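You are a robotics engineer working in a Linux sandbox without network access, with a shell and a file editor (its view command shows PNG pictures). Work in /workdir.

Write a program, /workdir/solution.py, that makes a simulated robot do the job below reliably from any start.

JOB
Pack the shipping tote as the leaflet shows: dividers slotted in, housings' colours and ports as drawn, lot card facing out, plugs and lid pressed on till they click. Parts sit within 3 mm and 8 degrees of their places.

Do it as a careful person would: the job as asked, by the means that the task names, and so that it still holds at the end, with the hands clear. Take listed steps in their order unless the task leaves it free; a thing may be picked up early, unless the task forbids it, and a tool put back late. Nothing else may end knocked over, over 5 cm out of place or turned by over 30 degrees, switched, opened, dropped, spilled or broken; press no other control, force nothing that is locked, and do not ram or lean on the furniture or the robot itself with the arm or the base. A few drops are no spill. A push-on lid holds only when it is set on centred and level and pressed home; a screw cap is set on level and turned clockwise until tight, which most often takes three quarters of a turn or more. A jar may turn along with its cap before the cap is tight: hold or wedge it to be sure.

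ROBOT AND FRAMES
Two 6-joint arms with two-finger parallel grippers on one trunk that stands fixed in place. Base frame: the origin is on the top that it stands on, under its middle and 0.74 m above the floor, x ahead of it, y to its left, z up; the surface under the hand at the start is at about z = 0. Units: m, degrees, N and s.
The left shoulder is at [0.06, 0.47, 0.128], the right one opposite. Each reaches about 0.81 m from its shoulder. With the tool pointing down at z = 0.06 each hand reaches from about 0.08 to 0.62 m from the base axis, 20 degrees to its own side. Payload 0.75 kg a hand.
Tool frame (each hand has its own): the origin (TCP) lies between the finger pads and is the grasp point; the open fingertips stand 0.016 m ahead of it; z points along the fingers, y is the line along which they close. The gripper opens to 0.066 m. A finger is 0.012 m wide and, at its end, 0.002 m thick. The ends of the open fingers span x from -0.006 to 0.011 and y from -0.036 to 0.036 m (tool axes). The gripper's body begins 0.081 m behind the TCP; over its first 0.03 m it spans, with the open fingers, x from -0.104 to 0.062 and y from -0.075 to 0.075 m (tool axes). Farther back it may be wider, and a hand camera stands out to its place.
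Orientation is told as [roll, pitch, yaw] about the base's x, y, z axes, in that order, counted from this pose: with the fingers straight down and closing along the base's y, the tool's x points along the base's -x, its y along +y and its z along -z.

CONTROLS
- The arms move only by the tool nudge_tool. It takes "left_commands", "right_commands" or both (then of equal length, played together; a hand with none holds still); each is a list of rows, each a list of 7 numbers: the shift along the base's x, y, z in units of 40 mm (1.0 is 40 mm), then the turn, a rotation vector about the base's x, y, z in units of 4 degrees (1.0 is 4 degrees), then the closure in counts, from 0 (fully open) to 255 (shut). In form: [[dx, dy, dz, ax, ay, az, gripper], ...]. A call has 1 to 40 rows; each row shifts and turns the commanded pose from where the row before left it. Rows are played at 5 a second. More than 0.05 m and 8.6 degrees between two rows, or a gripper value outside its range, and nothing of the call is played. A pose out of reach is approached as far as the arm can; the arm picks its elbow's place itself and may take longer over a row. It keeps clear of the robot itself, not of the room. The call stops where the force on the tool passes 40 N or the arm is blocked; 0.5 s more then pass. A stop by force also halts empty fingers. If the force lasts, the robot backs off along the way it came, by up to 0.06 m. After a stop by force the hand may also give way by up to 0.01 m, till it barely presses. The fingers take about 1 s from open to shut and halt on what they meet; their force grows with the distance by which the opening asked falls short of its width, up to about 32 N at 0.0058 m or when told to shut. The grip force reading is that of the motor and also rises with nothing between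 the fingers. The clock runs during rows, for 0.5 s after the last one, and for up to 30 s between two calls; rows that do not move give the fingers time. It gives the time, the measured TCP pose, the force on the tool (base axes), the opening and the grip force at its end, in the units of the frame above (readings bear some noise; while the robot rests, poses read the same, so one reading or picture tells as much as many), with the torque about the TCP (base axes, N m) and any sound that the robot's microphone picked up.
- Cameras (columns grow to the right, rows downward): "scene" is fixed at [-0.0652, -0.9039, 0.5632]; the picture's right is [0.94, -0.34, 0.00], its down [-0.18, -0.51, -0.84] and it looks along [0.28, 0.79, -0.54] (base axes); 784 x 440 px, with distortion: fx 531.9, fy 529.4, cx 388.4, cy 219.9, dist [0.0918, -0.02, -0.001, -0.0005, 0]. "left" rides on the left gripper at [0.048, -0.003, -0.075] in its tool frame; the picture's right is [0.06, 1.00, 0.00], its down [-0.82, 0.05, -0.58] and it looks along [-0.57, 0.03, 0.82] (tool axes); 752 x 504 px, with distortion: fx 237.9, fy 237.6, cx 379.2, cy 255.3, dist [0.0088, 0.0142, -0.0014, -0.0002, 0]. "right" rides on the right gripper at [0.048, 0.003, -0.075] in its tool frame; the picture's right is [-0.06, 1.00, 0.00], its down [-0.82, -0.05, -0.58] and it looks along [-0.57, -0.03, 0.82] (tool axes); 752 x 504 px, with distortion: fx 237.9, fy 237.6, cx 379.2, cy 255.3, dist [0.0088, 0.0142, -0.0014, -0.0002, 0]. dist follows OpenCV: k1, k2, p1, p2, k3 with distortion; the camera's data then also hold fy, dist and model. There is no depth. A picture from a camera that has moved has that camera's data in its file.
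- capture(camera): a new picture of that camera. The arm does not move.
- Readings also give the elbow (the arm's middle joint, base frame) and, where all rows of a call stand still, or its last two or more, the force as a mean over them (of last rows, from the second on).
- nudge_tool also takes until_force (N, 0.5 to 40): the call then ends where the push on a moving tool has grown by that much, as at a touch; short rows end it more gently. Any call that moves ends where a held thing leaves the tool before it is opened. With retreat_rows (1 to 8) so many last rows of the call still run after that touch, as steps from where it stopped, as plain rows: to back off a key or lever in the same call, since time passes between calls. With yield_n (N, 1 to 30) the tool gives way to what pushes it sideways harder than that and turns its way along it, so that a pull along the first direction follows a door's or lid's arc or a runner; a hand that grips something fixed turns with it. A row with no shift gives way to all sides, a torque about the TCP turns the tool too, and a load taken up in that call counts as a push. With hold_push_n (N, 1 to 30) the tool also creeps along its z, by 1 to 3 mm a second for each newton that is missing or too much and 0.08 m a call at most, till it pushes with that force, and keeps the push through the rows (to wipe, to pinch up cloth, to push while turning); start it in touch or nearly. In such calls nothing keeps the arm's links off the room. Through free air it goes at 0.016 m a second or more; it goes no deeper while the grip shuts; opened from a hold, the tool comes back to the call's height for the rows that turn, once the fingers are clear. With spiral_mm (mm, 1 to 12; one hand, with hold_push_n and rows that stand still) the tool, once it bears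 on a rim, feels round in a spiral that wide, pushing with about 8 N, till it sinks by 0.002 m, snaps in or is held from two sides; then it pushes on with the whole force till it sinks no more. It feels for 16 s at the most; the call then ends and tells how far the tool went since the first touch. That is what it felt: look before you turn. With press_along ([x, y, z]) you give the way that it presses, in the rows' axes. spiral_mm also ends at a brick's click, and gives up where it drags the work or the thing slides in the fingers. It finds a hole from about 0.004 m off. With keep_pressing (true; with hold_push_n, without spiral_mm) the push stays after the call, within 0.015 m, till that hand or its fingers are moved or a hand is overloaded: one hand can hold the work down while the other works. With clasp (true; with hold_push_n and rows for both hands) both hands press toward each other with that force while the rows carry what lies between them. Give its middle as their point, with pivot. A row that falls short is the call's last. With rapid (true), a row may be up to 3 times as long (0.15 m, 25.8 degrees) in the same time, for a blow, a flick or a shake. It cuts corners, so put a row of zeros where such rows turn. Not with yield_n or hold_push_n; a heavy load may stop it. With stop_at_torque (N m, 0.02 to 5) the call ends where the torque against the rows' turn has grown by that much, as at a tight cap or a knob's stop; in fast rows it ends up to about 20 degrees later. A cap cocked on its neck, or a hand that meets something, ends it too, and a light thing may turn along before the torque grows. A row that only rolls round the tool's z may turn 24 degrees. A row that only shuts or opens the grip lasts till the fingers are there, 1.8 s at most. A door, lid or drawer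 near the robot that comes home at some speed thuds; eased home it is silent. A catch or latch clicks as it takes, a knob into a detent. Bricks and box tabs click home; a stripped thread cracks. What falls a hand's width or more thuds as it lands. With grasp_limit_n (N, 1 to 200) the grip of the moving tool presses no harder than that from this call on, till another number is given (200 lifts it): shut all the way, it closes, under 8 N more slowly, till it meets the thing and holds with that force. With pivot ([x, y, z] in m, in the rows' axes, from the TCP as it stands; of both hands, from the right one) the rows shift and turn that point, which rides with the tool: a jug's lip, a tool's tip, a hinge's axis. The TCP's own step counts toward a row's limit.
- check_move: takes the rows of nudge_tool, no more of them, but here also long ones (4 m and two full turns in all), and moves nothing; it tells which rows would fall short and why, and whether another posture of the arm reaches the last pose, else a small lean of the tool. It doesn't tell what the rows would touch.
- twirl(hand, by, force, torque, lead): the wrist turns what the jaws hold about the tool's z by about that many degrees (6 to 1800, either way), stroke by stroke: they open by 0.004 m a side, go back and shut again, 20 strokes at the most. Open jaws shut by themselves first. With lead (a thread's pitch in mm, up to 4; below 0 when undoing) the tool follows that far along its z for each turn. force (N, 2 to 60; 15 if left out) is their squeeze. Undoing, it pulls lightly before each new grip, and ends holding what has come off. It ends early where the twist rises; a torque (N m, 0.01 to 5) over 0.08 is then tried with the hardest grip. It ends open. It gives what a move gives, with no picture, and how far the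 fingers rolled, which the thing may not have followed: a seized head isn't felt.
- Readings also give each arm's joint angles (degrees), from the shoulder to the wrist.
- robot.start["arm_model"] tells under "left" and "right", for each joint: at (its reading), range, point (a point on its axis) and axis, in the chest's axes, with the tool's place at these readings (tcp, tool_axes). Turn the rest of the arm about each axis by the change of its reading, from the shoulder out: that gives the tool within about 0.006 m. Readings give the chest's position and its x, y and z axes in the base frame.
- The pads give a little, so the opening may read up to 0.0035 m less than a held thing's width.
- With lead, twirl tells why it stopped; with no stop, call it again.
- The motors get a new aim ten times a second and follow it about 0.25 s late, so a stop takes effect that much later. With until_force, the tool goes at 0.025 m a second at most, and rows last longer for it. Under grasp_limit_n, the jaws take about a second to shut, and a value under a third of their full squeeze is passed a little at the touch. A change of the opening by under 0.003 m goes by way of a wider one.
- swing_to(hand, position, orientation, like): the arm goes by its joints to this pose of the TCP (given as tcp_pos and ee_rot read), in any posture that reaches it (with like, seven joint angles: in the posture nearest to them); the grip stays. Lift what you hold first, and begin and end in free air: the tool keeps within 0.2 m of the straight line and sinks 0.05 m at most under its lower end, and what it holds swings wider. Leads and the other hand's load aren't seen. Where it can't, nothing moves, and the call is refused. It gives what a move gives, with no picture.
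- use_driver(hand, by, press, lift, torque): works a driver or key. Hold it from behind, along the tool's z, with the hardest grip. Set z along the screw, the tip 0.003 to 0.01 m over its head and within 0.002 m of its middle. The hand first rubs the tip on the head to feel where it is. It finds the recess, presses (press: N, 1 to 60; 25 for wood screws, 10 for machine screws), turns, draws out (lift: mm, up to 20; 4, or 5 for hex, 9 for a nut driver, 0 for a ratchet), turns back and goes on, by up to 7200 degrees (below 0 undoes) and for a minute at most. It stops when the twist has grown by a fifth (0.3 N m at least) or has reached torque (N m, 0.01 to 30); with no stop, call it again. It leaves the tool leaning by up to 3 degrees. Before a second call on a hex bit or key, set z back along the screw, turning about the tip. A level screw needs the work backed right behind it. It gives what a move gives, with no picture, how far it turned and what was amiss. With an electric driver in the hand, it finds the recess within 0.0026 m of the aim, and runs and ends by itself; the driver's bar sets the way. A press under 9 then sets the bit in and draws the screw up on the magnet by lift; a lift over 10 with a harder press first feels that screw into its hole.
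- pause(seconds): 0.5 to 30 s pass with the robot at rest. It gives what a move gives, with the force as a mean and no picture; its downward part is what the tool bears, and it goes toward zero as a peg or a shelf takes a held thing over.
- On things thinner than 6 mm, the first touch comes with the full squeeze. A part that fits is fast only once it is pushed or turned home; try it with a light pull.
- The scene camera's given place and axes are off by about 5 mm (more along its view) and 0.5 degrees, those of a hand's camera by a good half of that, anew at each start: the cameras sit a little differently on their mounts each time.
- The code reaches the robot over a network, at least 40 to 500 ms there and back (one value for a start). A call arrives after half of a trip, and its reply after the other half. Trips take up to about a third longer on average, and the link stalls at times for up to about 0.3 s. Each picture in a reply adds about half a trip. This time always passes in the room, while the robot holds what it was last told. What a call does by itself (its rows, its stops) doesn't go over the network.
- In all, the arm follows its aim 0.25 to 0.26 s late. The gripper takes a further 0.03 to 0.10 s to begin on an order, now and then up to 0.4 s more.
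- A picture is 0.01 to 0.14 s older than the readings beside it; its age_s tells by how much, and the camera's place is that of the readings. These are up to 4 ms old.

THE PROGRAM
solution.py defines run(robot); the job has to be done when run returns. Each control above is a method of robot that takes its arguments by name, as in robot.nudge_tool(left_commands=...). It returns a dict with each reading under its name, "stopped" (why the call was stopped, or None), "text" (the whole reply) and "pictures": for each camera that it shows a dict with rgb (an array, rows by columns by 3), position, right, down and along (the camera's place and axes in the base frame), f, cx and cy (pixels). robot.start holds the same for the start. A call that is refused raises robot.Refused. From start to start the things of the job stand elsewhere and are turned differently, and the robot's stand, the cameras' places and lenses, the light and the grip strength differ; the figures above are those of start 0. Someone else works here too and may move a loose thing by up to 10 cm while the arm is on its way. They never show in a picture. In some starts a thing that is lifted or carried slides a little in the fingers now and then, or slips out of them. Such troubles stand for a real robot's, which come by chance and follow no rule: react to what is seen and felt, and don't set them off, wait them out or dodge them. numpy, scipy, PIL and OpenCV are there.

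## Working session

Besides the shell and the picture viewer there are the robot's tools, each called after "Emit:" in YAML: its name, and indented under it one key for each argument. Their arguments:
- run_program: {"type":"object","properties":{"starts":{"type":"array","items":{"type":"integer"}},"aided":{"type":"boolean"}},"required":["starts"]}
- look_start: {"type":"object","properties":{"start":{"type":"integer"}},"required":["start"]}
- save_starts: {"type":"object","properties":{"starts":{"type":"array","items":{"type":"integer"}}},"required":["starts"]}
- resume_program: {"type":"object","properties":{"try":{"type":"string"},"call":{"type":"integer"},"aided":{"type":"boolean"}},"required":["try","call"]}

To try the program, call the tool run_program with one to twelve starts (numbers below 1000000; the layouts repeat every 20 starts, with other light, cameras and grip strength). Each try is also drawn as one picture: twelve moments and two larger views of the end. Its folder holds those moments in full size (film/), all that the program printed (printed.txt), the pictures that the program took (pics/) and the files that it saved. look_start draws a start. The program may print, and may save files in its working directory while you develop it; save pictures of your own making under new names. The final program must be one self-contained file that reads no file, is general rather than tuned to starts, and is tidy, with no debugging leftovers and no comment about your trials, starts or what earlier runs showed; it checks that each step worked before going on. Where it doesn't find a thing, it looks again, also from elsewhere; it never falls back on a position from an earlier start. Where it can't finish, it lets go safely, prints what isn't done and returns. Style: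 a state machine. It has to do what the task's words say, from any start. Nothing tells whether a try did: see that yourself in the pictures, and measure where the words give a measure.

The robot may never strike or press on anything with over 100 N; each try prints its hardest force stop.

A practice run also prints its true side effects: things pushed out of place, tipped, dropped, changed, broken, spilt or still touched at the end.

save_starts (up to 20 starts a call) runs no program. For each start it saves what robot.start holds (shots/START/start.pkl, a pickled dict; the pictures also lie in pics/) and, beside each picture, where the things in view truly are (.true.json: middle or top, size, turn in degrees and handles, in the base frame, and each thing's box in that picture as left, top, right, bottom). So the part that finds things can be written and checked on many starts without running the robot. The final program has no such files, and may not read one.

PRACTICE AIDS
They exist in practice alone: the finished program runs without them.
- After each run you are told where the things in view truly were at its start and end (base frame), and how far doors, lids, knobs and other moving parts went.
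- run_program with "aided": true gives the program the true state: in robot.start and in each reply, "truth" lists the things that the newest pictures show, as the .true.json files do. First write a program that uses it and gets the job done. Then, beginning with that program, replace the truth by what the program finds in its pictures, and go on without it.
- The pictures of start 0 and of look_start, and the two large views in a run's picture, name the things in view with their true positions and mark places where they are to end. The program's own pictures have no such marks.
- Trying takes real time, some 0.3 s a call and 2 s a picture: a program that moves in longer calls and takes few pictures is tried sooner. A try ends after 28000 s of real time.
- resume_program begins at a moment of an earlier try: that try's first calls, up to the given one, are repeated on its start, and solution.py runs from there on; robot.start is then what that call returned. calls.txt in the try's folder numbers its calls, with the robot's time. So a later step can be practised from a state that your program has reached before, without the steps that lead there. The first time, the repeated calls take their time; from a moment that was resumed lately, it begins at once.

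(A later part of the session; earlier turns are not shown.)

View /workdir/v/m1.png

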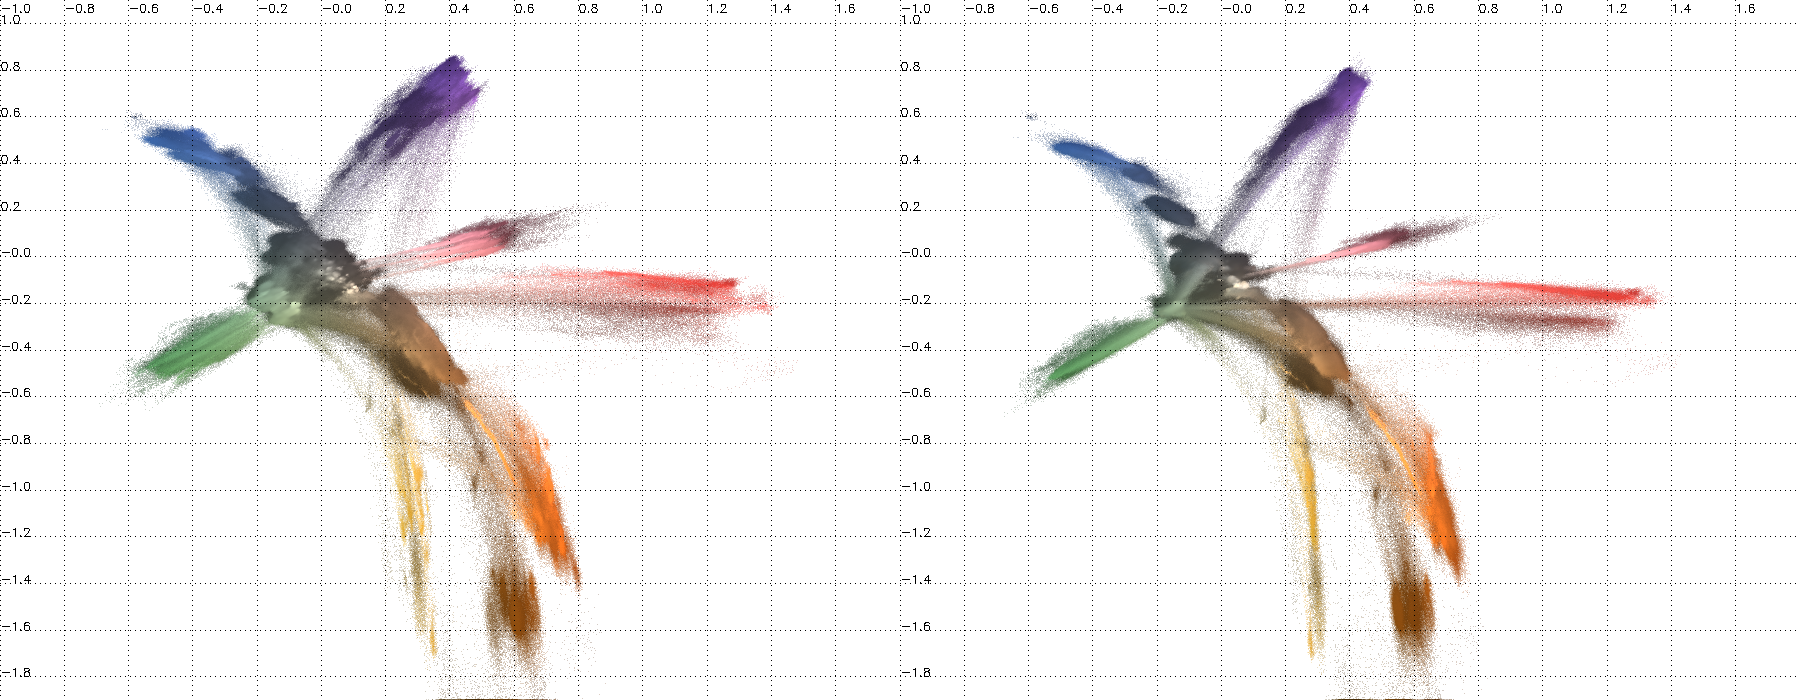

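```bash
mkdir -p /workdir/src && cd /workdir/src && cat > 10_geometry.py <<'E'
"""Packs the shipping tote as its leaflet shows.

The arms' readings are off by millimetres and degrees, so every part is measured
with the hand cameras by fitting a model of its edges, and the arms calibrate
themselves on the tote. A state machine (Packer) then takes the leaflet's steps
in their order: find the part, pick it, line it up, set it in, check it.
Lengths are in metres and angles in radians; poses are 4 x 4 matrices.
"""
from dataclasses import dataclass
from enum import Enum, auto
from itertools import product

import cv2
import numpy as np
from scipy.spatial.transform import Rotation

MM = 0.001
DEG = np.pi / 180


# ------------------------------------------------------------------ geometry

def frame(rotation=np.eye(3), origin=(0, 0, 0)):
    pose = np.eye(4)
    pose[:3, :3], pose[:3, 3] = rotation, origin
    return pose


def shift(x=0.0, y=0.0, z=0.0):
    return frame(origin=(x, y, z))


def turn_x(angle):
    c, s = np.cos(angle), np.sin(angle)
    return frame([[1, 0, 0], [0, c, -s], [0, s, c]])


def turn_y(angle):
    c, s = np.cos(angle), np.sin(angle)
    return frame([[c, 0, s], [0, 1, 0], [-s, 0, c]])


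def turn_z(angle):
    c, s = np.cos(angle), np.sin(angle)
    return frame([[c, -s, 0], [s, c, 0], [0, 0, 1]])


def inverse(pose):
    return frame(pose[:3, :3].T, -pose[:3, :3].T @ pose[:3, 3])


def apply(pose, points):
    return np.asarray(points) @ pose[:3, :3].T + pose[:3, 3]


def motion(steps):
    """The pose(s) for six-vector(s) of a shift and a rotation vector."""
    steps = np.array(steps, float)
    poses = np.zeros(steps.shape[:-1] + (4, 4))
    poses[..., :3, :3] = Rotation.from_rotvec(steps[..., 3:]).as_matrix()
    poses[..., :3, 3], poses[..., 3, 3] = steps[..., :3], 1
    return poses


def as_step(pose):
    return np.r_[pose[:3, 3], Rotation.from_matrix(pose[:3, :3]).as_rotvec()]


def difference(goal, pose):
    """The shift and the turn, in base axes, that take pose to goal."""
    return as_step(frame(goal[:3, :3] @ pose[:3, :3].T, goal[:3, 3] - pose[:3, 3]))


def adjoint(pose):
    """Tells a small motion given in the pose's own axes in its parent's axes."""
    rotation = pose[:3, :3]
    lever = np.cross(pose[:3, 3], rotation.T).T
    return np.block([[rotation, lever], [np.zeros((3, 3)), rotation]])


def spread(mm, degrees):
    """A pose's covariance from its standard deviations."""
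    return np.diag(np.r_[np.ones(3) * mm * MM, np.ones(3) * degrees * DEG] ** 2)


def length(vectors):
    return np.linalg.norm(vectors, axis=-1)


def unit(vectors):
    return vectors / np.maximum(length(vectors), 1e-12)[..., None]


def wrap(angle):
    return (angle + np.pi) % (2 * np.pi) - np.pi


def heading(pose):
    return np.arctan2(pose[1, 0], pose[0, 0])


def standing(x, y, yaw=0.0, z=0.0):
    return shift(x, y, z) @ turn_z(yaw)


def raised(pose, height):
    return shift(z=height) @ pose


def turned_about(pose, point, rotation_vector):
    return shift(*point) @ motion(np.r_[0, 0, 0, rotation_vector]) @ shift(*-point) @ pose


# ---------------------------------------------------------------- kinematics

UPPER_ARM, FOREARM, HAND, ELBOW_OFFSET = 0.30585, 0.3, 0.1997, 11.227 * DEG
DOWNWARD = turn_y(np.pi)


def links(shoulder, q):
    """The frames after each of the six joints, and that of the tool."""
    waist = shift(*shoulder) @ turn_z(q[0])
    upper = waist @ turn_y(q[1] + ELBOW_OFFSET)
    elbow = upper @ shift(z=UPPER_ARM) @ turn_y(q[2] - ELBOW_OFFSET)
    roll = elbow @ shift(z=FOREARM) @ turn_z(q[3])
    pitch = roll @ turn_y(q[4])
    flange = pitch @ turn_z(q[5])
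    return waist, upper, elbow, roll, pitch, flange, flange @ shift(z=HAND)


def forward(shoulder, q):
    return links(shoulder, q)[-1]


def jacobian(shoulder, q, point=(0, 0, 0)):
    """How a point of the tool moves and turns, in base axes, with each joint."""
    frames = links(shoulder, q)
    axes = np.array([f[:3, k] for f, k in zip(frames, (2, 1, 1, 2, 1, 2))])
    levers = apply(frames[-1], point) - np.array([f[:3, 3] for f in frames[:6]])
    return np.vstack([np.cross(axes, levers).T, axes.T])


def backward(shoulder, pose):
    """Joint angles for a tool pose; the arm is straight if it is out of reach."""
    wrist = pose[:3, 3] - HAND * pose[:3, 2] - shoulder
    cosine = (wrist @ wrist - UPPER_ARM ** 2 - FOREARM ** 2) / (2 * UPPER_ARM * FOREARM)
    bend = np.arccos(np.clip(cosine, -1, 1))
    waist = np.arctan2(wrist[1], wrist[0])
    lean = (np.arctan2(length(wrist[:2]), wrist[2])
            - np.arctan2(FOREARM * np.sin(bend), UPPER_ARM + FOREARM * np.cos(bend)))
    rest = (turn_z(waist) @ turn_y(lean + bend))[:3, :3].T @ pose[:3, :3]
    return np.array([waist, lean - ELBOW_OFFSET, bend + ELBOW_OFFSET,
                     np.arctan2(rest[1, 2], rest[0, 2]), np.arccos(np.clip(rest[2, 2], -1, 1)),
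                     np.arctan2(rest[2, 1], -rest[2, 0])])


E
cat > 20_shapes.py <<'E'
# -------------------------------------------------------------------- shapes

TABLE, NEUTRAL, WHITE, RED, ORANGE, PURPLE, YELLOW, BLUE, WOOD, DARK, GREEN, ANY = (
    1 << bit for bit in range(12))

# One point of an edge: where it is, the way the edge runs, the normals and depths of
# the faces that meet there, the colours on its inner side and those that must not be
# on its outer side, and whether the inner side is lighter (1) or darker (-1).
EDGE = np.dtype([("at", float, 3), ("run", float, 3), ("face", float, (2, 3)),
                 ("depth", float, 2), ("inner", int), ("not_outer", int),
                 ("lighter", float), ("painted", bool)])
UP = np.array([0.0, 0.0, 1.0])


def edge_points(at, run, face, side, depth, inner, not_outer, lighter, painted):
    points = np.zeros(len(at), EDGE)
    points["at"], points["run"], points["depth"] = at, run, depth
    points["face"][:, 0], points["face"][:, 1] = face, side
    points["inner"], points["not_outer"] = inner, not_outer
    points["lighter"], points["painted"] = lighter, painted
    return points


def line(start, end, face, side, depth=(1, 1), inner=ANY, not_outer=0, lighter=0,
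         painted=False):
    start, end = np.array(start, float), np.array(end, float)
    count = max(int(length(end - start) / MM), 3)
    at = np.linspace(start, end, count)[1:-1]
    return edge_points(at, unit(end - start), face, side, depth, inner, not_outer, lighter,
                       painted)


def circle(x, y, z, radius, depth=(1, 1), inner=ANY, not_outer=0, lighter=0, painted=False):
    """A level circle, given in millimetres."""
    angles = np.linspace(0, 2 * np.pi, int(14 * radius), endpoint=False)
    out = np.c_[np.cos(angles), np.sin(angles), 0 * angles]
    return edge_points(((x, y, z) + radius * out) * MM, np.cross(UP, out), UP, out, depth,
                       inner, not_outer, lighter, painted)


class Block:
    """A box along the axes, given by its ranges in millimetres."""

    def __init__(self, x, y, z):
        self.low, self.high = np.sort(np.array([x, y, z], float)).T * MM
        self.middle, self.half = (self.low + self.high) / 2, (self.high - self.low) / 2
        self.corners = np.array(list(product(*zip(self.low, self.high))))

    def borders(self):
        """Each of the twelve edges as its two ends and its two faces' normals."""
        axes = np.eye(3)
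        for (i, j), a, b in product(((2, 0), (2, 1), (0, 1)), (1, -1), (1, -1)):
            face, side = a * axes[i], b * axes[j]
            middle = self.middle + (face + side) * self.half
            reach = np.cross(face, side) * self.half
            yield middle - reach, middle + reach, face, side

    def edges(self, colour, outlined=True):
        return np.concatenate([
            line(start, end, face, side, (2 * abs(side) @ self.half, 2 * abs(face) @ self.half),
                 colour, colour * outlined, lighter=face[2] > 0)
            for start, end, face, side in self.borders()])

    def mouth(self, lighter, painted=True):
        """The upper edges of a hollow of this size."""
        return np.concatenate([
            line(start, end, face, side if painted else -side, (1, 1 if painted else 0),
                 lighter=lighter, painted=painted)
            for start, end, face, side in self.borders() if face[2] > 0])

    def distance(self, points):
        beyond = abs(points - self.middle) - self.half
        return length(np.maximum(beyond, 0)) + np.minimum(beyond.max(-1), 0)

    def hides(self, points, eye, margin):
        """Whether it stands between each point and the eye."""
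        way = eye - points
        way = np.where(abs(way) < 1e-9, 1e-9, way)
        a, b = (self.low - margin - points) / way, (self.high + margin - points) / way
        enter, leave = np.minimum(a, b).max(-1), np.maximum(a, b).min(-1)
        return (enter < leave) & (enter > 0) & (enter < 1)


@dataclass(eq=False)
class Shape:
    """A kind of thing. Its origin is the middle of its underside."""
    name: str
    colour: int
    body: Block
    edges: np.ndarray
    solids: list


def plate(name, long, thick, high):
    body = Block((-long / 2, long / 2), (-thick / 2, thick / 2), (0, high))
    return Shape(name, WHITE, body, body.edges(WHITE), [body])


def housing(name, colour):
    body = Block((-30, 30), (-14, 14), (0, 22))
    port = [circle(PORT_X / MM, 0, 22, 4.25, lighter=-1, painted=True)]
    return Shape(name, colour, body, np.concatenate([body.edges(colour)] + port), [body])


def tote():
    body = Block((-116, 116), (-68, 68), (0, 50))
    holder = Block((-36, 36), (-85.8, -68), (0, 20))
    walls = [Block((112 * s, 116 * s), (-68, 68), (0, 50)) for s in (1, -1)]
    walls += [Block((-116, 116), (64 * s, 68 * s), (0, 50)) for s in (1, -1)]
    edges = [body.edges(NEUTRAL), holder.edges(YELLOW),
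             Block((-112.2, 112.2), (-64.2, 64.2), (9, 50)).mouth(lighter=-1),
             Block((-30.9, 30.9), (-82.1, -78.3), (2, 20)).mouth(lighter=-1)]
    edges += [Block((x - 30.5, x + 30.5), (y - 14.5, y + 14.5), (4, 9)).mouth(-1, painted=False)
              for x in (-76, 0, 76) for y in (-33, 33)]
    floor = Block((-112, 112), (-64, 64), (0, 4))
    return Shape("tote", NEUTRAL, body, np.concatenate(edges), walls + [holder, floor])


def plug():
    body = Block((-6.5, 6.5), (-6.5, 6.5), (5, 21))
    edges = [circle(0, 0, 21, 6.5, (0.013, 0.012), RED, RED, lighter=1),
             circle(0, 0, 8, 7.5, inner=RED, not_outer=RED, painted=True)]
    return Shape("plug", RED, body, np.concatenate(edges), [body])


def lid():
    body = Block((-116, 116), (-68, 68), (8, 11))
    handle = Block((-30, 30), (-7, 7), (11, 28))
    return Shape("lid", BLUE, body, body.edges(BLUE), [body, handle])


PORT_X = -0.012
TOTE, PLUG, LID = tote(), plug(), lid()
LONG_DIVIDER = plate("long divider", 222, 3, 32)
SHORT_DIVIDER = plate("short divider", 126, 3, 32)
CARD = plate("lot card", 60, 2, 40)
PURPLE_HOUSING = housing("purple housing", PURPLE)
ORANGE_HOUSING = housing("orange housing", ORANGE)

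FINGERTIP = np.array([3.8, 0, 16]) * MM


def finger_edges(opening):
    """The straight parts of the fingers' outlines, in tool axes."""
    parts = []
    for s in (1, -1):
        for start, end, side in (((8, 0, 16), (-0.5, 0, 16), (0, -s, 0)),
                                 ((-2.7, 0.4, 11), (-24.2, 6.47, -48), (0, -s, 0)),
                                 ((9.5, 3.2, 13), (15.34, 15.94, -16), (1, 0, 0))):
            ends = (np.array([start, end]) * MM + (0, opening / 2, 0)) * (1, s, 1)
            parts.append(line(*ends, -UP, side, inner=DARK, lighter=-1, painted=True))
    return np.concatenate(parts)


def finger_hulls(opening):
    """Convex sets of points that enclose the fingers, in tool axes."""
    wedge = list(product((-1.5, 9), (0, 2), [16])) + list(product((-28, 23), (5, 33), [-55]))
    knuckle = [(x, y, z) for y in (4, 26) for x, z in
               ((30, -44), (31, -60), (20, -75), (0, -90), (-30, -90), (-30, -55))]
    return [(np.array(hull) * MM + (0, opening / 2, 0)) * (1, s, 1)
            for hull in (wedge, knuckle) for s in (1, -1)]


E
cat > 30_vision.py <<'E'
# -------------------------------------------------------------------- vision

OPPONENT = np.float32([[0.3, 0.59, 0.11], [0.7, -0.7, 0], [0.35, 0.35, -0.7]]).T


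@dataclass
class Fit:
    """A shape found in a picture, with the share and number of edge points that agree."""
    pose: np.ndarray
    covariance: np.ndarray
    share: float = 0.0
    count: int = 0

    def good(self, share=0.55, count=12):
        return self.share >= share and self.count >= count


class View:
    """A picture of a hand camera, with its colours classed and the camera's pose."""

    def __init__(self, picture, pose, table_colour=(125, 143, 117)):
        self.focal = np.array([picture["f"], picture.get("fy", picture["f"])])
        self.centre = np.array([picture["cx"], picture["cy"]])
        self.distortion = np.array(picture.get("dist", np.zeros(5)), float)
        self.pose = pose
        rgb = np.asarray(picture["rgb"], np.float32)
        self.size = np.array(rgb.shape[1::-1])
        self.free = np.ones(rgb.shape[:2], np.uint8)
        self.image = cv2.GaussianBlur(rgb, (0, 0), 0.6) @ OPPONENT
        self.table_colour = np.array(table_colour, np.float32)
        self.classes = self._classify(cv2.GaussianBlur(rgb, (0, 0), 0.9) + 4)

    def _classify(self, rgb):
        """Colour classes as bits, with the table's green as the white balance."""
        red, blue = np.log(rgb[..., 0] / rgb[..., 1]), np.log(rgb[..., 2] / rgb[..., 1])
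        table = (abs(red + 0.15) < 0.1) & (abs(blue + 0.22) < 0.11) & (rgb[..., 1] > 70)
        if table.mean() > 0.03:
            self.table_colour = np.median(rgb[table][::7], axis=0)
        red -= np.log(self.table_colour[0] / self.table_colour[1]) + 0.15
        blue -= np.log(self.table_colour[2] / self.table_colour[1]) + 0.22
        light = rgb.max(axis=2) / self.table_colour[1]
        lit = light > 0.22
        table = (red + blue < -0.24) & (abs(red + 0.15) < 0.15) & (blue < -0.1) & lit
        neutral = ((abs(red) < 0.19) & (abs(blue + 0.04) < 0.21) | ~lit) & ~table
        tests = {
            TABLE: table,
            NEUTRAL: neutral,
            WHITE: neutral & (red - blue > 0.06) & (light > 0.5),
            RED: (red > 0.4) & (blue < 0.02) & (blue > -0.2 - 0.3 * red) & lit,
            ORANGE: (red > 0.41) & (blue < -0.6) & (blue < -0.2 - 0.5 * red) & lit,
            PURPLE: (red > 0.0) & (blue > 0.2) & lit,
            YELLOW: (abs(red - 0.25) < 0.16) & (blue < -0.62) & lit,
            BLUE: (red < -0.17) & (blue > 0.2) & lit,
            WOOD: (abs(red - 0.25) < 0.2) & (abs(blue + 0.4) < 0.22) & lit,
            DARK: light < 0.55,
            GREEN: (red < -0.35) & (blue < 0) & lit,
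        }
        classes = np.full(light.shape, ANY, np.uint16)
        for bit, test in tests.items():
            classes[test] |= bit
        return classes

    @property
    def eye(self):
        return self.pose[:3, 3]

    def project(self, points):
        """Pixels of points in the base frame; far outside if they are out of sight."""
        seen = (points - self.eye) @ self.pose[:3, :3]
        flat = seen[..., :2] / np.maximum(seen[..., 2:], 0.002)
        x, y = np.clip(flat[..., 0], -2, 2), np.clip(flat[..., 1], -2, 2)
        k1, k2, p1, p2, k3 = self.distortion
        r = np.minimum(x * x + y * y, 4)
        skew = np.stack([2 * p1 * x * y + p2 * (r + 2 * x * x),
                         p1 * (r + 2 * y * y) + 2 * p2 * x * y], axis=-1)
        radial = 1 + r * (k1 + r * (k2 + r * k3))
        return (flat * radial[..., None] + skew) * self.focal + self.centre

    def locate(self, pixels, height):
        """Where the rays through pixels come down to a height."""
        flat = (np.array(pixels, float).reshape(-1, 1, 2) - self.centre) / self.focal
        flat = cv2.undistortPoints(flat, np.eye(3), self.distortion).reshape(-1, 2)
        rays = np.c_[flat, np.ones(len(flat))] @ self.pose[:3, :3].T
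        return self.eye + rays * ((height - self.eye[2]) / np.minimum(rays[:, 2], -1e-3))[:, None]

    def cover(self, points, margin=4):
        """Marks the convex hull of points in the base frame as hidden."""
        if ((points - self.eye) @ self.pose[:3, 2]).max() > 0.01:
            hull = cv2.convexHull(np.clip(self.project(points), -9000, 9000).astype(np.int32))
            cv2.fillConvexPoly(self.free, hull, 0)
            cv2.polylines(self.free, [hull], True, 0, 2 * margin)

    def _at(self, image, pixels):
        index = np.clip(np.rint(pixels), 0, self.size - 1).astype(int)
        return image[index[..., 1], index[..., 0]]

    def shows(self, pixels, border=4):
        inside = ((pixels > border) & (pixels < self.size - 1 - border)).all(-1)
        return inside & (self._at(self.free, pixels) > 0)

    def share(self, points, colour):
        """The share of the points in sight that have a colour; 0 if few are in sight."""
        pixels = self.project(points)
        shown = self.shows(pixels)
        if shown.mean() < 0.25:
            return 0.0
        return float((self._at(self.classes, pixels[shown]) & colour > 0).mean())

    def blobs(self, colour, least):
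        """The pixels of each patch of a colour."""
        mask = (self.classes & colour > 0).astype(np.uint8) & self.free
        count, labels, stats, _ = cv2.connectedComponentsWithStats(mask)
        for label in range(1, count):
            left, top, width, height, area = stats[label]
            if area >= least:
                patch = labels[top:top + height, left:left + width] == label
                yield np.argwhere(patch)[:, ::-1] + (left, top)

    def search(self, block, colour, pose, covariance, rim=0.006, rounds=7):
        """The pose near a guess at which a block's outline best encloses a colour."""
        votes = np.where(self.classes & colour > 0, 1.0, -1.0) * self.free
        sums = np.pad(np.cumsum(votes, axis=1), ((1, 1), (1, 0)))
        random = np.random.default_rng(0)
        root = np.linalg.cholesky(covariance + 1e-12 * np.eye(6))
        draws = random.normal(size=(500, 6))
        for _ in range(rounds):
            poses = pose @ motion(draws @ root.T)
            inside = self._enclosed(sums, block, 0, poses)
            score = 1.7 * inside - 0.7 * self._enclosed(sums, block, rim, poses)
            score -= 0.002 * abs(score).max() * (draws ** 2).sum(1)
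            best = draws[np.argsort(-score)[:20]]
            scatter = np.linalg.cholesky(np.cov(best.T) + 1e-5 * np.eye(6))
            parents = best[random.integers(8, size=150)]
            draws = np.vstack([best[:4], parents + random.normal(size=(150, 6)) @ scatter.T * 0.8])
        return pose @ motion(root @ best[0])

    def _enclosed(self, sums, block, grown, poses):
        """Sums the votes within a block's outline for many poses, along that outline."""
        start, end, face, side = (np.array(part) for part in zip(*block.borders()))
        start, end = (p + grown * np.sign(p - block.middle) * (1, 1, 0) for p in (start, end))
        rotations, origins = poses[:, :3, :3], poses[:, :3, 3]
        toward = np.einsum("kji,kj->ki", rotations, self.eye - origins)[:, None] - start
        sense = 1.0 * ((toward * side).sum(-1) > 0) - ((toward * face).sum(-1) > 0)
        which, border = np.nonzero(sense)
        points = np.linspace(start, end, 13, axis=1)[border] @ rotations[which].transpose(0, 2, 1)
        pixels = self.project(points + origins[which, None])
        rows = np.clip(pixels[..., 1], 0, self.size[1] - 1)
        middle = (pixels[:, 1:] + pixels[:, :-1]) / 2 + (0.5, 1)
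        index = np.rint(np.clip(middle, 0, self.size + (0, 1))).astype(int)
        parts = (sums[index[..., 1], index[..., 0]] * np.diff(rows)).sum(1)
        return np.bincount(which, parts * sense[which, border], len(poses))

    def _visible(self, edges, pose, screens):
        """The edge points in sight, about 5 pixels apart, and the way out at each."""
        toward = apply(inverse(pose), self.eye) - edges["at"]
        distance = length(toward)
        keep = np.arange(len(edges)) % np.clip(np.rint(distance / 0.05), 1, 4) == 0
        edges, toward, distance = edges[keep], toward[keep], distance[keep]
        facing = np.einsum("nfi,ni->nf", edges["face"], toward) / distance[:, None]
        breadth = facing * edges["depth"] * self.focal[0] / distance[:, None]
        plain, away = breadth > 1.8, (facing < 0) | (breadth < 0.3) & (edges["depth"] > 0)
        outline = plain.any(1) & away.any(1) & ~edges["painted"]
        crease = plain.all(1) & (edges["lighter"] != 0) & ~edges["painted"]
        face, side = edges["face"][:, 0], edges["face"][:, 1]
        outward = side + face * (1.0 * outline - crease)[:, None]
        edges["not_outer"][crease] = 0
        edges["lighter"][outline & (edges["not_outer"] > 0)] = 0
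        points = apply(pose, edges["at"])
        keep = outline | crease | edges["painted"] & (facing[:, 0] > 0.2)
        keep &= self.shows(self.project(points))
        for place, block in screens:
            into = inverse(pose if place is None else place)
            keep[keep] = ~block.hides(apply(into, points[keep]), apply(into, self.eye), 1.2 * MM)
        return edges[keep], outward[keep]

    def _match(self, edges, pixels, normals, reach):
        """How far along its normal each edge point is seen, and whether it is seen."""
        pace = 0.5 if reach.max() < 8 else 1.0
        steps = np.arange(-np.ceil(reach.max()) - 3, np.ceil(reach.max()) + 3.1, pace)
        grid = pixels[:, None] + steps[:, None] * normals[:, None]
        along = normals[:, None, ::-1] * (1.3, -1.3)
        colours = sum(cv2.remap(self.image, (grid + k * along).astype(np.float32), None,
                                cv2.INTER_CUBIC, borderMode=cv2.BORDER_REPLICATE)
                      for k in (-1, 0, 1)) / 3
        slope = np.gradient(colours, pace, axis=1)
        lighter = edges["lighter"][:, None]
        strength = np.where(lighter == 0, length(slope), -lighter * slope[..., 0])
        classes, gap = self._at(self.classes, grid), int(2 / pace)
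        inner = np.roll(classes & edges["inner"][:, None] > 0, gap // 2, axis=1)
        inner |= np.roll(inner, gap // 2, axis=1) | np.roll(inner, gap, axis=1)
        outer = np.roll(classes & edges["not_outer"][:, None] == 0, -gap, axis=1)
        before, after = np.roll(strength, 1, axis=1), np.roll(strength, -1, axis=1)
        peaks = (strength >= before) & (strength > after) & (strength > 2.2) & inner
        peaks &= (abs(steps) <= reach[:, None]) & self.shows(grid, 2)
        score = (peaks * strength / (abs(strength) + 8) * (0.3 + outer)
                 * np.exp(-(steps / reach[:, None]) ** 2))
        at = np.arange(len(edges)), score.argmax(1)
        bulge = np.minimum(before[at] - 2 * strength[at] + after[at], -1e-6)
        between = np.clip(0.5 * (before[at] - after[at]) / bulge, -1, 1)
        return steps[at[1]] + pace * between, score[at] > 0

    def fit(self, edges, guess, covariance, screens=(), start=None, reach=12.0):
        """The pose at which edges lie on those of the picture, given a guess's covariance.

        Screens are (pose, block) pairs that may hide edges; those with no pose
        belong to the thing itself. Reach is how far to seek, in pixels.
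        """
        pose = guess if start is None else start
        prior = np.linalg.inv(covariance)
        for limit in [r for r in (reach, reach * 0.7, reach * 0.45, reach * 0.3) if r > 3] + [3, 2.2]:
            seen, outward = self._visible(edges, pose, screens)
            if len(seen) < 5:
                return Fit(pose, covariance)
            at = seen["at"]
            pixels = self.project(apply(pose, at))
            rates = np.stack([self.project(apply(pose, at + 1e-5 * axis)) - pixels
                              for axis in np.eye(3)], axis=-1) / 1e-5
            normals = unit(np.einsum("nij,nj->ni", rates, seen["run"]))[:, ::-1] * (1, -1)
            normals *= np.sign(np.einsum("ni,nij,nj->n", normals, rates, outward))[:, None]
            pull = np.einsum("ni,nij->nj", normals, rates)
            slopes = np.c_[pull, np.cross(at, pull)]
            doubt = np.sqrt(((slopes @ covariance) * slopes).sum(1))
            gaps, found = self._match(seen, pixels, normals, np.minimum(2.2 + 3 * doubt, limit))
            drawn, step = as_step(inverse(guess) @ pose), np.zeros(6)
            trust = 1 / (0.3 ** 2 * (1.5 + found.sum() / 40))
            for scale in np.linspace(limit / 2, limit / 4.5, 6):
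                weights = trust * found / (1 + ((gaps - slopes @ step) / scale) ** 2) ** 2
                information = prior + slopes.T @ (weights[:, None] * slopes)
                step = np.linalg.solve(information, slopes.T @ (weights * gaps) - prior @ drawn)
            pose = pose @ motion(step)
        agree = found & (abs(gaps - slopes @ step) < 1.1)
        return Fit(pose, np.linalg.inv(information), agree.mean(), int(agree.sum()))


E
cat > 40_calibration.py <<'E'
# --------------------------------------------------------------- calibration

class Calibration:
    """A Kalman filter over both arms' errors and the tote's pose.

    An arm's errors are its joints' offsets and sag, the place and lean of its foot, the
    seat of its hand, and a rest for each joint that changes as the arm moves.
    """
    DOUBT = np.r_[np.array([1.5, 0.7, 0.7, 3.5, 2.5, 2.5, 0.6, 0.6]) * DEG,
                  np.array([3.5, 3.5, 1.5]) * MM, np.array([0.25, 0.25, 0.01]) * DEG,
                  np.full(3, 0.7 * MM), np.full(3, 0.25 * DEG),
                  np.array([0.05, 0.06, 0.08, 0.15, 0.15, 0.12]) * DEG]
    SIZE = len(DOUBT)

    def __init__(self, shoulders):
        self.shoulders = shoulders
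        self.slots = {name: slice(6 + k * self.SIZE, 6 + (k + 1) * self.SIZE)
                      for k, name in enumerate(shoulders)}
        self.errors = np.zeros(6 + 2 * self.SIZE)
        self.covariance = np.diag(np.r_[np.zeros(6), self.DOUBT, self.DOUBT] ** 2)
        self.postures = {}
        self.tote = None

    def tool(self, name, q, errors=None):
        """Where the tool truly is at these joint readings."""
        e = self.errors[self.slots[name]] if errors is None else errors
        upper, fore = np.sin(q[1] + ELBOW_OFFSET), np.sin(q[1] + q[2])
        sag = [0, e[6] * (0.6 * upper + 0.4 * fore - 0.7), e[7] * (fore - 1), 0, 0, 0]
        return (shift(*self.shoulders[name]) @ motion(e[8:14])
                @ forward((0, 0, 0), q + e[:6] + sag + e[20:]) @ motion(e[14:20]))

    def _slopes(self, name, q, pose):
        """How a thing at this pose seems to move, in its own axes, with each error."""
        errors, tool = self.errors[self.slots[name]], self.tool(name, q)
        rates = [as_step(inverse(tool) @ self.tool(name, q, errors + 1e-6 * one)) / 1e-6
                 for one in np.eye(self.SIZE)]
        slopes = np.zeros((6, len(self.errors)))
        slopes[:, self.slots[name]] = -adjoint(inverse(pose) @ tool) @ np.transpose(rates)
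        return slopes

    def doubt(self, name, q, pose):
        """The covariance that the arm's errors add to a thing seen at this pose."""
        slopes = self._slopes(name, q, pose)
        return slopes @ self.covariance @ slopes.T

    def arm_moved(self, name, q):
        """Forgets the changing rest of the errors, the more the farther the arm went."""
        way = length((q - self.postures.get(name, q)) * (1, 1, 1, 1, 1, 0.3))
        kept = np.exp(-way / (40 * DEG) - 0.01)
        rest = np.arange(self.slots[name].stop - 6, self.slots[name].stop)
        self.errors[rest] *= kept
        self.covariance[rest] *= kept
        self.covariance[:, rest] *= kept
        self.covariance[rest, rest] += (1 - kept ** 2) * self.DOUBT[-6:] ** 2
        self.postures[name] = q

    def tote_may_have_moved(self, mm, degrees):
        self.covariance[:6, :6] += spread((mm, mm, 0), (0, 0, degrees))

    def tote_doubt(self, name, q):
        """How the tote's pose as seen by a hand hangs on the errors, and its covariance."""
        slopes = self._slopes(name, q, self.tote)
        slopes[:, :6] = np.eye(6)
        return slopes, slopes @ self.covariance @ slopes.T + spread(0.03, 0.02)

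    def learn(self, slopes, doubt, fit):
        gain = self.covariance @ slopes.T @ np.linalg.inv(doubt)
        self.errors += gain @ as_step(inverse(self.tote) @ fit.pose)
        self.covariance -= gain @ (doubt - fit.covariance) @ gain.T
        self.covariance = (self.covariance + self.covariance.T) / 2
        self.tote = self.tote @ motion(self.errors[:6])
        self.errors[:6] = 0


E
cd /workdir && cat > build.py <<'E'
"""python3 build.py [dev-file ...]  -> solution.py (plain if no dev file is given) and dev/core.py"""
import glob,sys
s=''.join(open(f).read() for f in sorted(glob.glob('/workdir/src/*.py'))).rstrip()+'\n'
open('/workdir/dev/core.py','w').write(s)
if sys.argv[1:]!=['-']:
    open('/workdir/solution.py','w').write(s+''.join('\n\n'+open(f).read() for f in sys.argv[1:]))
E
python3 build.py - && cat > dev/t1.py <<'E'
import data,pickle,time
from data import caps,true,tpose,mont,gam
from core import *
from kin import SH
MT=pickle.load(open('mounts.pkl','rb'))
def mount_of(c,h):
    nom=inverse(c['tool'])@c['C']
    v=View(c['pic'],np.eye(4));g=inverse(nom)
    A=adjoint(nom);cov=A@spread(2.5,.2)@A.T
    f=v.fit(finger_edges(c['w']),g,cov,reach=25);return inverse(f.pose),f
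def process(s):
    C=caps(f'005_start{s}');cal=Calibration(SH);mt={};out=[]
    for h,i in[('left',4),('right',9)]:
        mt[h],f=mount_of(C[i],h);print(s,h,round(f.share,2),f.count,as_step(mt[h]@inverse(MT[s,h]))*[1e3,1e3,1e3,57,57,57])
    cal.tote=tpose([t for c in C for t in true(c,'shipping tote')][0],.009);cal.tote_may_have_moved(10,3)
    first={'left':18,'right':[i for i,c in enumerate(C) if c['h']=='right'][5]}
    order=[18,first['right']]+list(range(19,len(C)))+list(range(10,18));rep=[]
    for i in order:
        c=C[i];h=c['h'];q=backward(SH[h],c['tool']);cal.arm_moved(h,q);tool=cal.tool(h,q)
        v=View(c['pic'],tool@mt[h])
        for H in finger_hulls(c['w']): v.cover(apply(tool,H))
        sl,d=cal.tote_doubt(h,q);st=None
        if i==first[h]: st=v.search(TOTE.body,NEUTRAL,cal.tote,d,rim=.012)
        f=v.fit(TOTE.edges,cal.tote,d,[(None,b) for b in TOTE.solids],start=st)
        if f.good(.6,40):
            e=as_step(inverse(tool)@cal.tote@inverse(f.pose)@tool);cal.learn(sl,d,f);rep.append('%d:%.2f/%.1f/%.2f'%(i,f.share,length(e[:3])*1e3,length(e[3:])*57))
        elif f.count>10: rep.append('%d:BAD%.2f'%(i,f.share))
        v.pose=cal.tool(h,q)@mt[h];c['v']=v;c['q']=q;c['i']=i;out.append(c)
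    print(' '.join(rep));print(as_step(inverse(tpose([t for c in C for t in true(c,'shipping tote')][0],.009))@cal.tote)*[1e3,1e3,1e3,57,57,57])
    return cal,out
if __name__=='__main__':
    for s in [1,6,8,13,17]:
        t=time.time();process(s);print(time.time()-t)
E
cd dev && python3 t1.py
```

```text
1 left 0.95 92 [-0.07 -0.05  0.05  0.01 -0.01 -0.03]
1 right 0.91 88 [-0.03 -0.01 -0.04 -0.04 -0.1  -0.07]
18:0.77/8.3/2.67 35:BAD0.57 19:0.82/1.1/0.36 20:0.74/1.8/0.28 21:0.74/0.4/0.21 22:0.74/0.2/0.09 23:0.79/0.9/0.20 24:0.74/0.6/0.11 25:0.86/0.3/0.16 26:0.82/0.6/0.10 27:0.80/0.3/0.04 28:0.83/0.3/0.10 29:0.92/0.2/0.08 30:0.87/0.2/0.07 31:0.76/0.4/0.13 32:0.81/0.5/0.13 33:0.85/0.2/0.03 34:0.76/0.1/0.05 35:BAD0.49 36:0.88/5.3/1.78 37:0.87/0.6/0.55 38:0.90/0.6/0.12 39:0.85/0.2/0.21 40:0.87/0.4/0.08 41:0.82/0.6/0.04 42:0.84/0.3/0.07 43:0.91/2.1/0.15 44:0.93/1.1/0.17 47:0.84/1.3/0.20 49:1.00/1.0/0.19 50:0.80/0.9/0.10 51:0.92/0.6/0.07 10:0.95/0.5/0.04 11:0.88/0.4/0.15 13:0.90/0.3/0.03 14:0.84/0.2/0.06 15:BAD0.94 16:0.90/0.3/0.06 17:BAD0.81
[1.42 2.81 0.   0.   0.   0.64]
2.148979902267456
6 left 0.99 96 [-0.02 -0.02  0.    0.05 -0.04  0.05]
6 right 0.94 91 [-0.03  0.    0.02 -0.05 -0.   -0.04]
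18:0.96/8.0/2.42 35:0.95/9.5/4.27 19:0.89/1.4/0.13 20:0.77/0.1/0.07 21:0.92/0.4/0.11 22:0.89/0.2/0.11 23:0.76/0.2/0.14 24:0.88/0.4/0.08 25:0.86/0.2/0.24 26:0.78/0.3/0.04 27:0.81/0.2/0.19 28:0.74/0.2/0.04 29:0.82/0.3/0.07 30:0.77/0.4/0.10 31:0.90/0.3/0.08 32:0.94/0.1/0.07 33:0.85/0.3/0.05 34:0.92/0.3/0.05 35:0.95/0.5/0.09 36:0.87/1.3/0.48 37:0.71/2.2/0.25 38:0.91/0.2/0.07 39:0.71/0.8/0.17 40:0.76/0.5/0.10 41:0.79/0.6/0.14 42:0.85/0.6/0.11 43:0.71/1.3/0.13 44:0.73/0.3/0.05 45:0.84/0.5/0.19 46:0.81/0.4/0.14 47:0.94/0.2/0.03 48:0.94/1.1/0.14 49:0.98/1.2/0.17 52:0.85/0.7/0.08 53:BAD1.00 54:0.98/0.7/0.13 55:1.00/0.8/0.13 56:0.91/0.4/0.09 58:0.95/0.6/0.13 60:0.97/0.7/0.18 10:0.90/0.6/0.03 11:0.94/0.6/0.08 13:0.87/0.4/0.01 14:0.90/0.2/0.11 15:0.92/0.9/0.22 16:0.88/0.5/0.10 17:0.78/0.9/0.18
[ 3.43  1.48  0.    0.    0.   -0.59]
2.493825674057007
8 left 0.89 86 [ 0.01 -0.    0.03  0.08 -0.08  0.1 ]
8 right 0.91 88 [-0.13 -0.01  0.17 -0.03 -0.17 -0.05]
18:0.82/6.1/6.92 35:0.82/6.0/3.47 19:0.76/1.9/0.42 20:0.69/0.5/0.21 21:0.71/1.0/0.21 22:0.72/0.4/0.19 23:0.68/0.3/0.11 24:0.71/0.7/0.10 25:0.78/0.5/0.11 26:0.76/0.3/0.02 27:0.77/0.5/0.07 28:0.89/0.4/0.04 29:0.84/0.3/0.04 30:0.87/0.3/0.06 31:0.75/0.8/0.18 32:0.74/0.5/0.10 33:0.81/0.3/0.10 34:0.70/0.3/0.10 35:0.82/0.3/0.01 36:0.79/0.5/0.40 37:0.73/0.6/0.19 38:0.74/0.6/0.13 39:0.76/0.2/0.06 40:0.90/0.3/0.15 41:0.79/0.6/0.05 42:0.87/0.3/0.09 43:0.94/0.5/0.06 44:0.97/0.6/0.07 47:0.89/0.8/0.13 51:0.88/1.1/0.19 53:0.93/0.5/0.14 10:0.95/0.5/0.13 11:0.94/0.6/0.15 13:0.88/0.8/0.27 14:0.78/0.2/0.06 15:1.00/1.1/0.32 16:0.86/0.3/0.17 17:0.90/0.7/0.17
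[-4.4  -1.88  0.    0.    0.   -0.47]
2.121507167816162
13 left 1.0 97 [-0.02 -0.02 -0.01  0.09 -0.02  0.04]
13 right 0.94 91 [-0.06  0.02  0.17  0.03  0.01  0.02]
18:0.79/6.7/3.27 35:0.84/4.7/1.45 19:0.77/2.4/0.57 20:0.76/2.1/0.24 21:0.67/0.4/0.09 22:0.75/0.4/0.12 23:0.76/2.1/0.37 24:0.77/0.9/0.16 25:0.86/1.0/0.20 26:0.86/0.3/0.07 27:0.78/0.8/0.17 28:0.88/0.3/0.08 29:0.91/0.4/0.18 30:0.88/0.1/0.03 31:0.69/0.4/0.12 32:0.71/0.2/0.07 33:0.75/0.5/0.12 34:0.73/0.7/0.12 35:0.84/0.2/0.07 36:0.94/1.1/0.10 37:0.82/1.0/0.37 38:0.91/0.4/0.05 39:0.72/0.7/0.04 40:0.87/0.3/0.07 41:0.89/0.2/0.03 42:0.89/0.8/0.02 43:0.85/0.2/0.08 44:0.87/0.3/0.14 45:0.87/0.5/0.06 46:0.82/0.5/0.07 47:0.84/0.1/0.10 48:0.83/0.1/0.03 49:0.84/0.2/0.04 50:0.96/0.4/0.05 51:0.79/0.4/0.03 53:0.98/0.3/0.22 54:0.88/0.6/0.15 55:BAD1.00 56:0.89/0.7/0.16 10:0.89/0.2/0.03 11:0.81/0.5/0.08 13:0.87/0.6/0.40 14:0.86/0.4/0.12 16:0.86/0.2/0.06
[ 0.87 -1.41  0.    0.    0.   -0.69]
2.4056851863861084
17 left 0.89 86 [-0.02 -0.02  0.1   0.01  0.13  0.  ]
17 right 0.95 92 [-0.04  0.04 -0.01 -0.04  0.04 -0.02]
18:0.89/9.6/4.86 35:BAD0.49 19:0.82/2.3/0.35 20:0.68/2.5/0.31 21:0.74/0.3/0.11 22:0.73/0.7/0.05 23:0.68/0.6/0.13 24:0.82/0.3/0.09 25:0.77/0.5/0.14 26:0.74/0.5/0.11 27:0.72/0.2/0.08 28:0.70/0.2/0.06 29:0.61/2.2/0.36 30:0.72/0.9/0.15 31:0.79/0.9/0.22 32:0.78/0.8/0.13 33:0.77/0.6/0.17 34:0.90/0.5/0.08 35:BAD0.50 36:BAD0.43 37:BAD0.42 38:BAD0.25 39:0.61/17.9/8.29 40:BAD0.53 41:BAD0.46 42:BAD0.29 43:BAD0.34 44:BAD0.43 46:BAD0.20 47:BAD0.58 48:BAD0.90 49:0.87/3.6/2.21 50:BAD0.92 51:0.62/2.3/1.70 10:0.93/0.3/0.13 11:0.97/0.4/0.07 13:0.82/0.8/0.27 14:0.91/0.2/0.05 15:1.00/1.3/0.24 16:0.81/0.3/0.09 17:0.86/1.0/0.20
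[-5.1  11.34  0.    0.    0.    0.12]
2.112335443496704
```

```bash
cd /workdir; ls; ls src dev runs; wc -l src/* dev/*.py; cat build.py
```

```text
build.py
dev
mont.py
pics
runs
shots
solution.py
src
start0
v
dev:
A.pkl
A2.pkl
__pycache__
a1.py
a2.py
core.py
data.py
fing.py
kfit.py
kin.py
mounts.pkl
t1.py
tote1.py
tote2.py

runs:
002_start1
003_start0
004_start0
004_start1
005_start0
005_start1
005_start13
005_start17
005_start6
005_start8
006_start0
006_start1

src:
10_geometry.py
20_shapes.py
30_vision.py
40_calibration.py
  156 src/10_geometry.py
  163 src/20_shapes.py
  234 src/30_vision.py
   74 src/40_calibration.py
   19 dev/a1.py
   12 dev/a2.py
  625 dev/core.py
   65 dev/data.py
   51 dev/fing.py
   29 dev/kfit.py
   52 dev/kin.py
   33 dev/t1.py
   76 dev/tote1.py
   20 dev/tote2.py
 1609 total
"""python3 build.py [dev-file ...]  -> solution.py (plain if no dev file is given) and dev/core.py"""
import glob,sys
s=''.join(open(f).read() for f in sorted(glob.glob('/workdir/src/*.py'))).rstrip()+'\n'
open('/workdir/dev/core.py','w').write(s)
if sys.argv[1:]!=['-']:
    open('/workdir/solution.py','w').write(s+''.join('\n\n'+open(f).read() for f in sys.argv[1:]))
```

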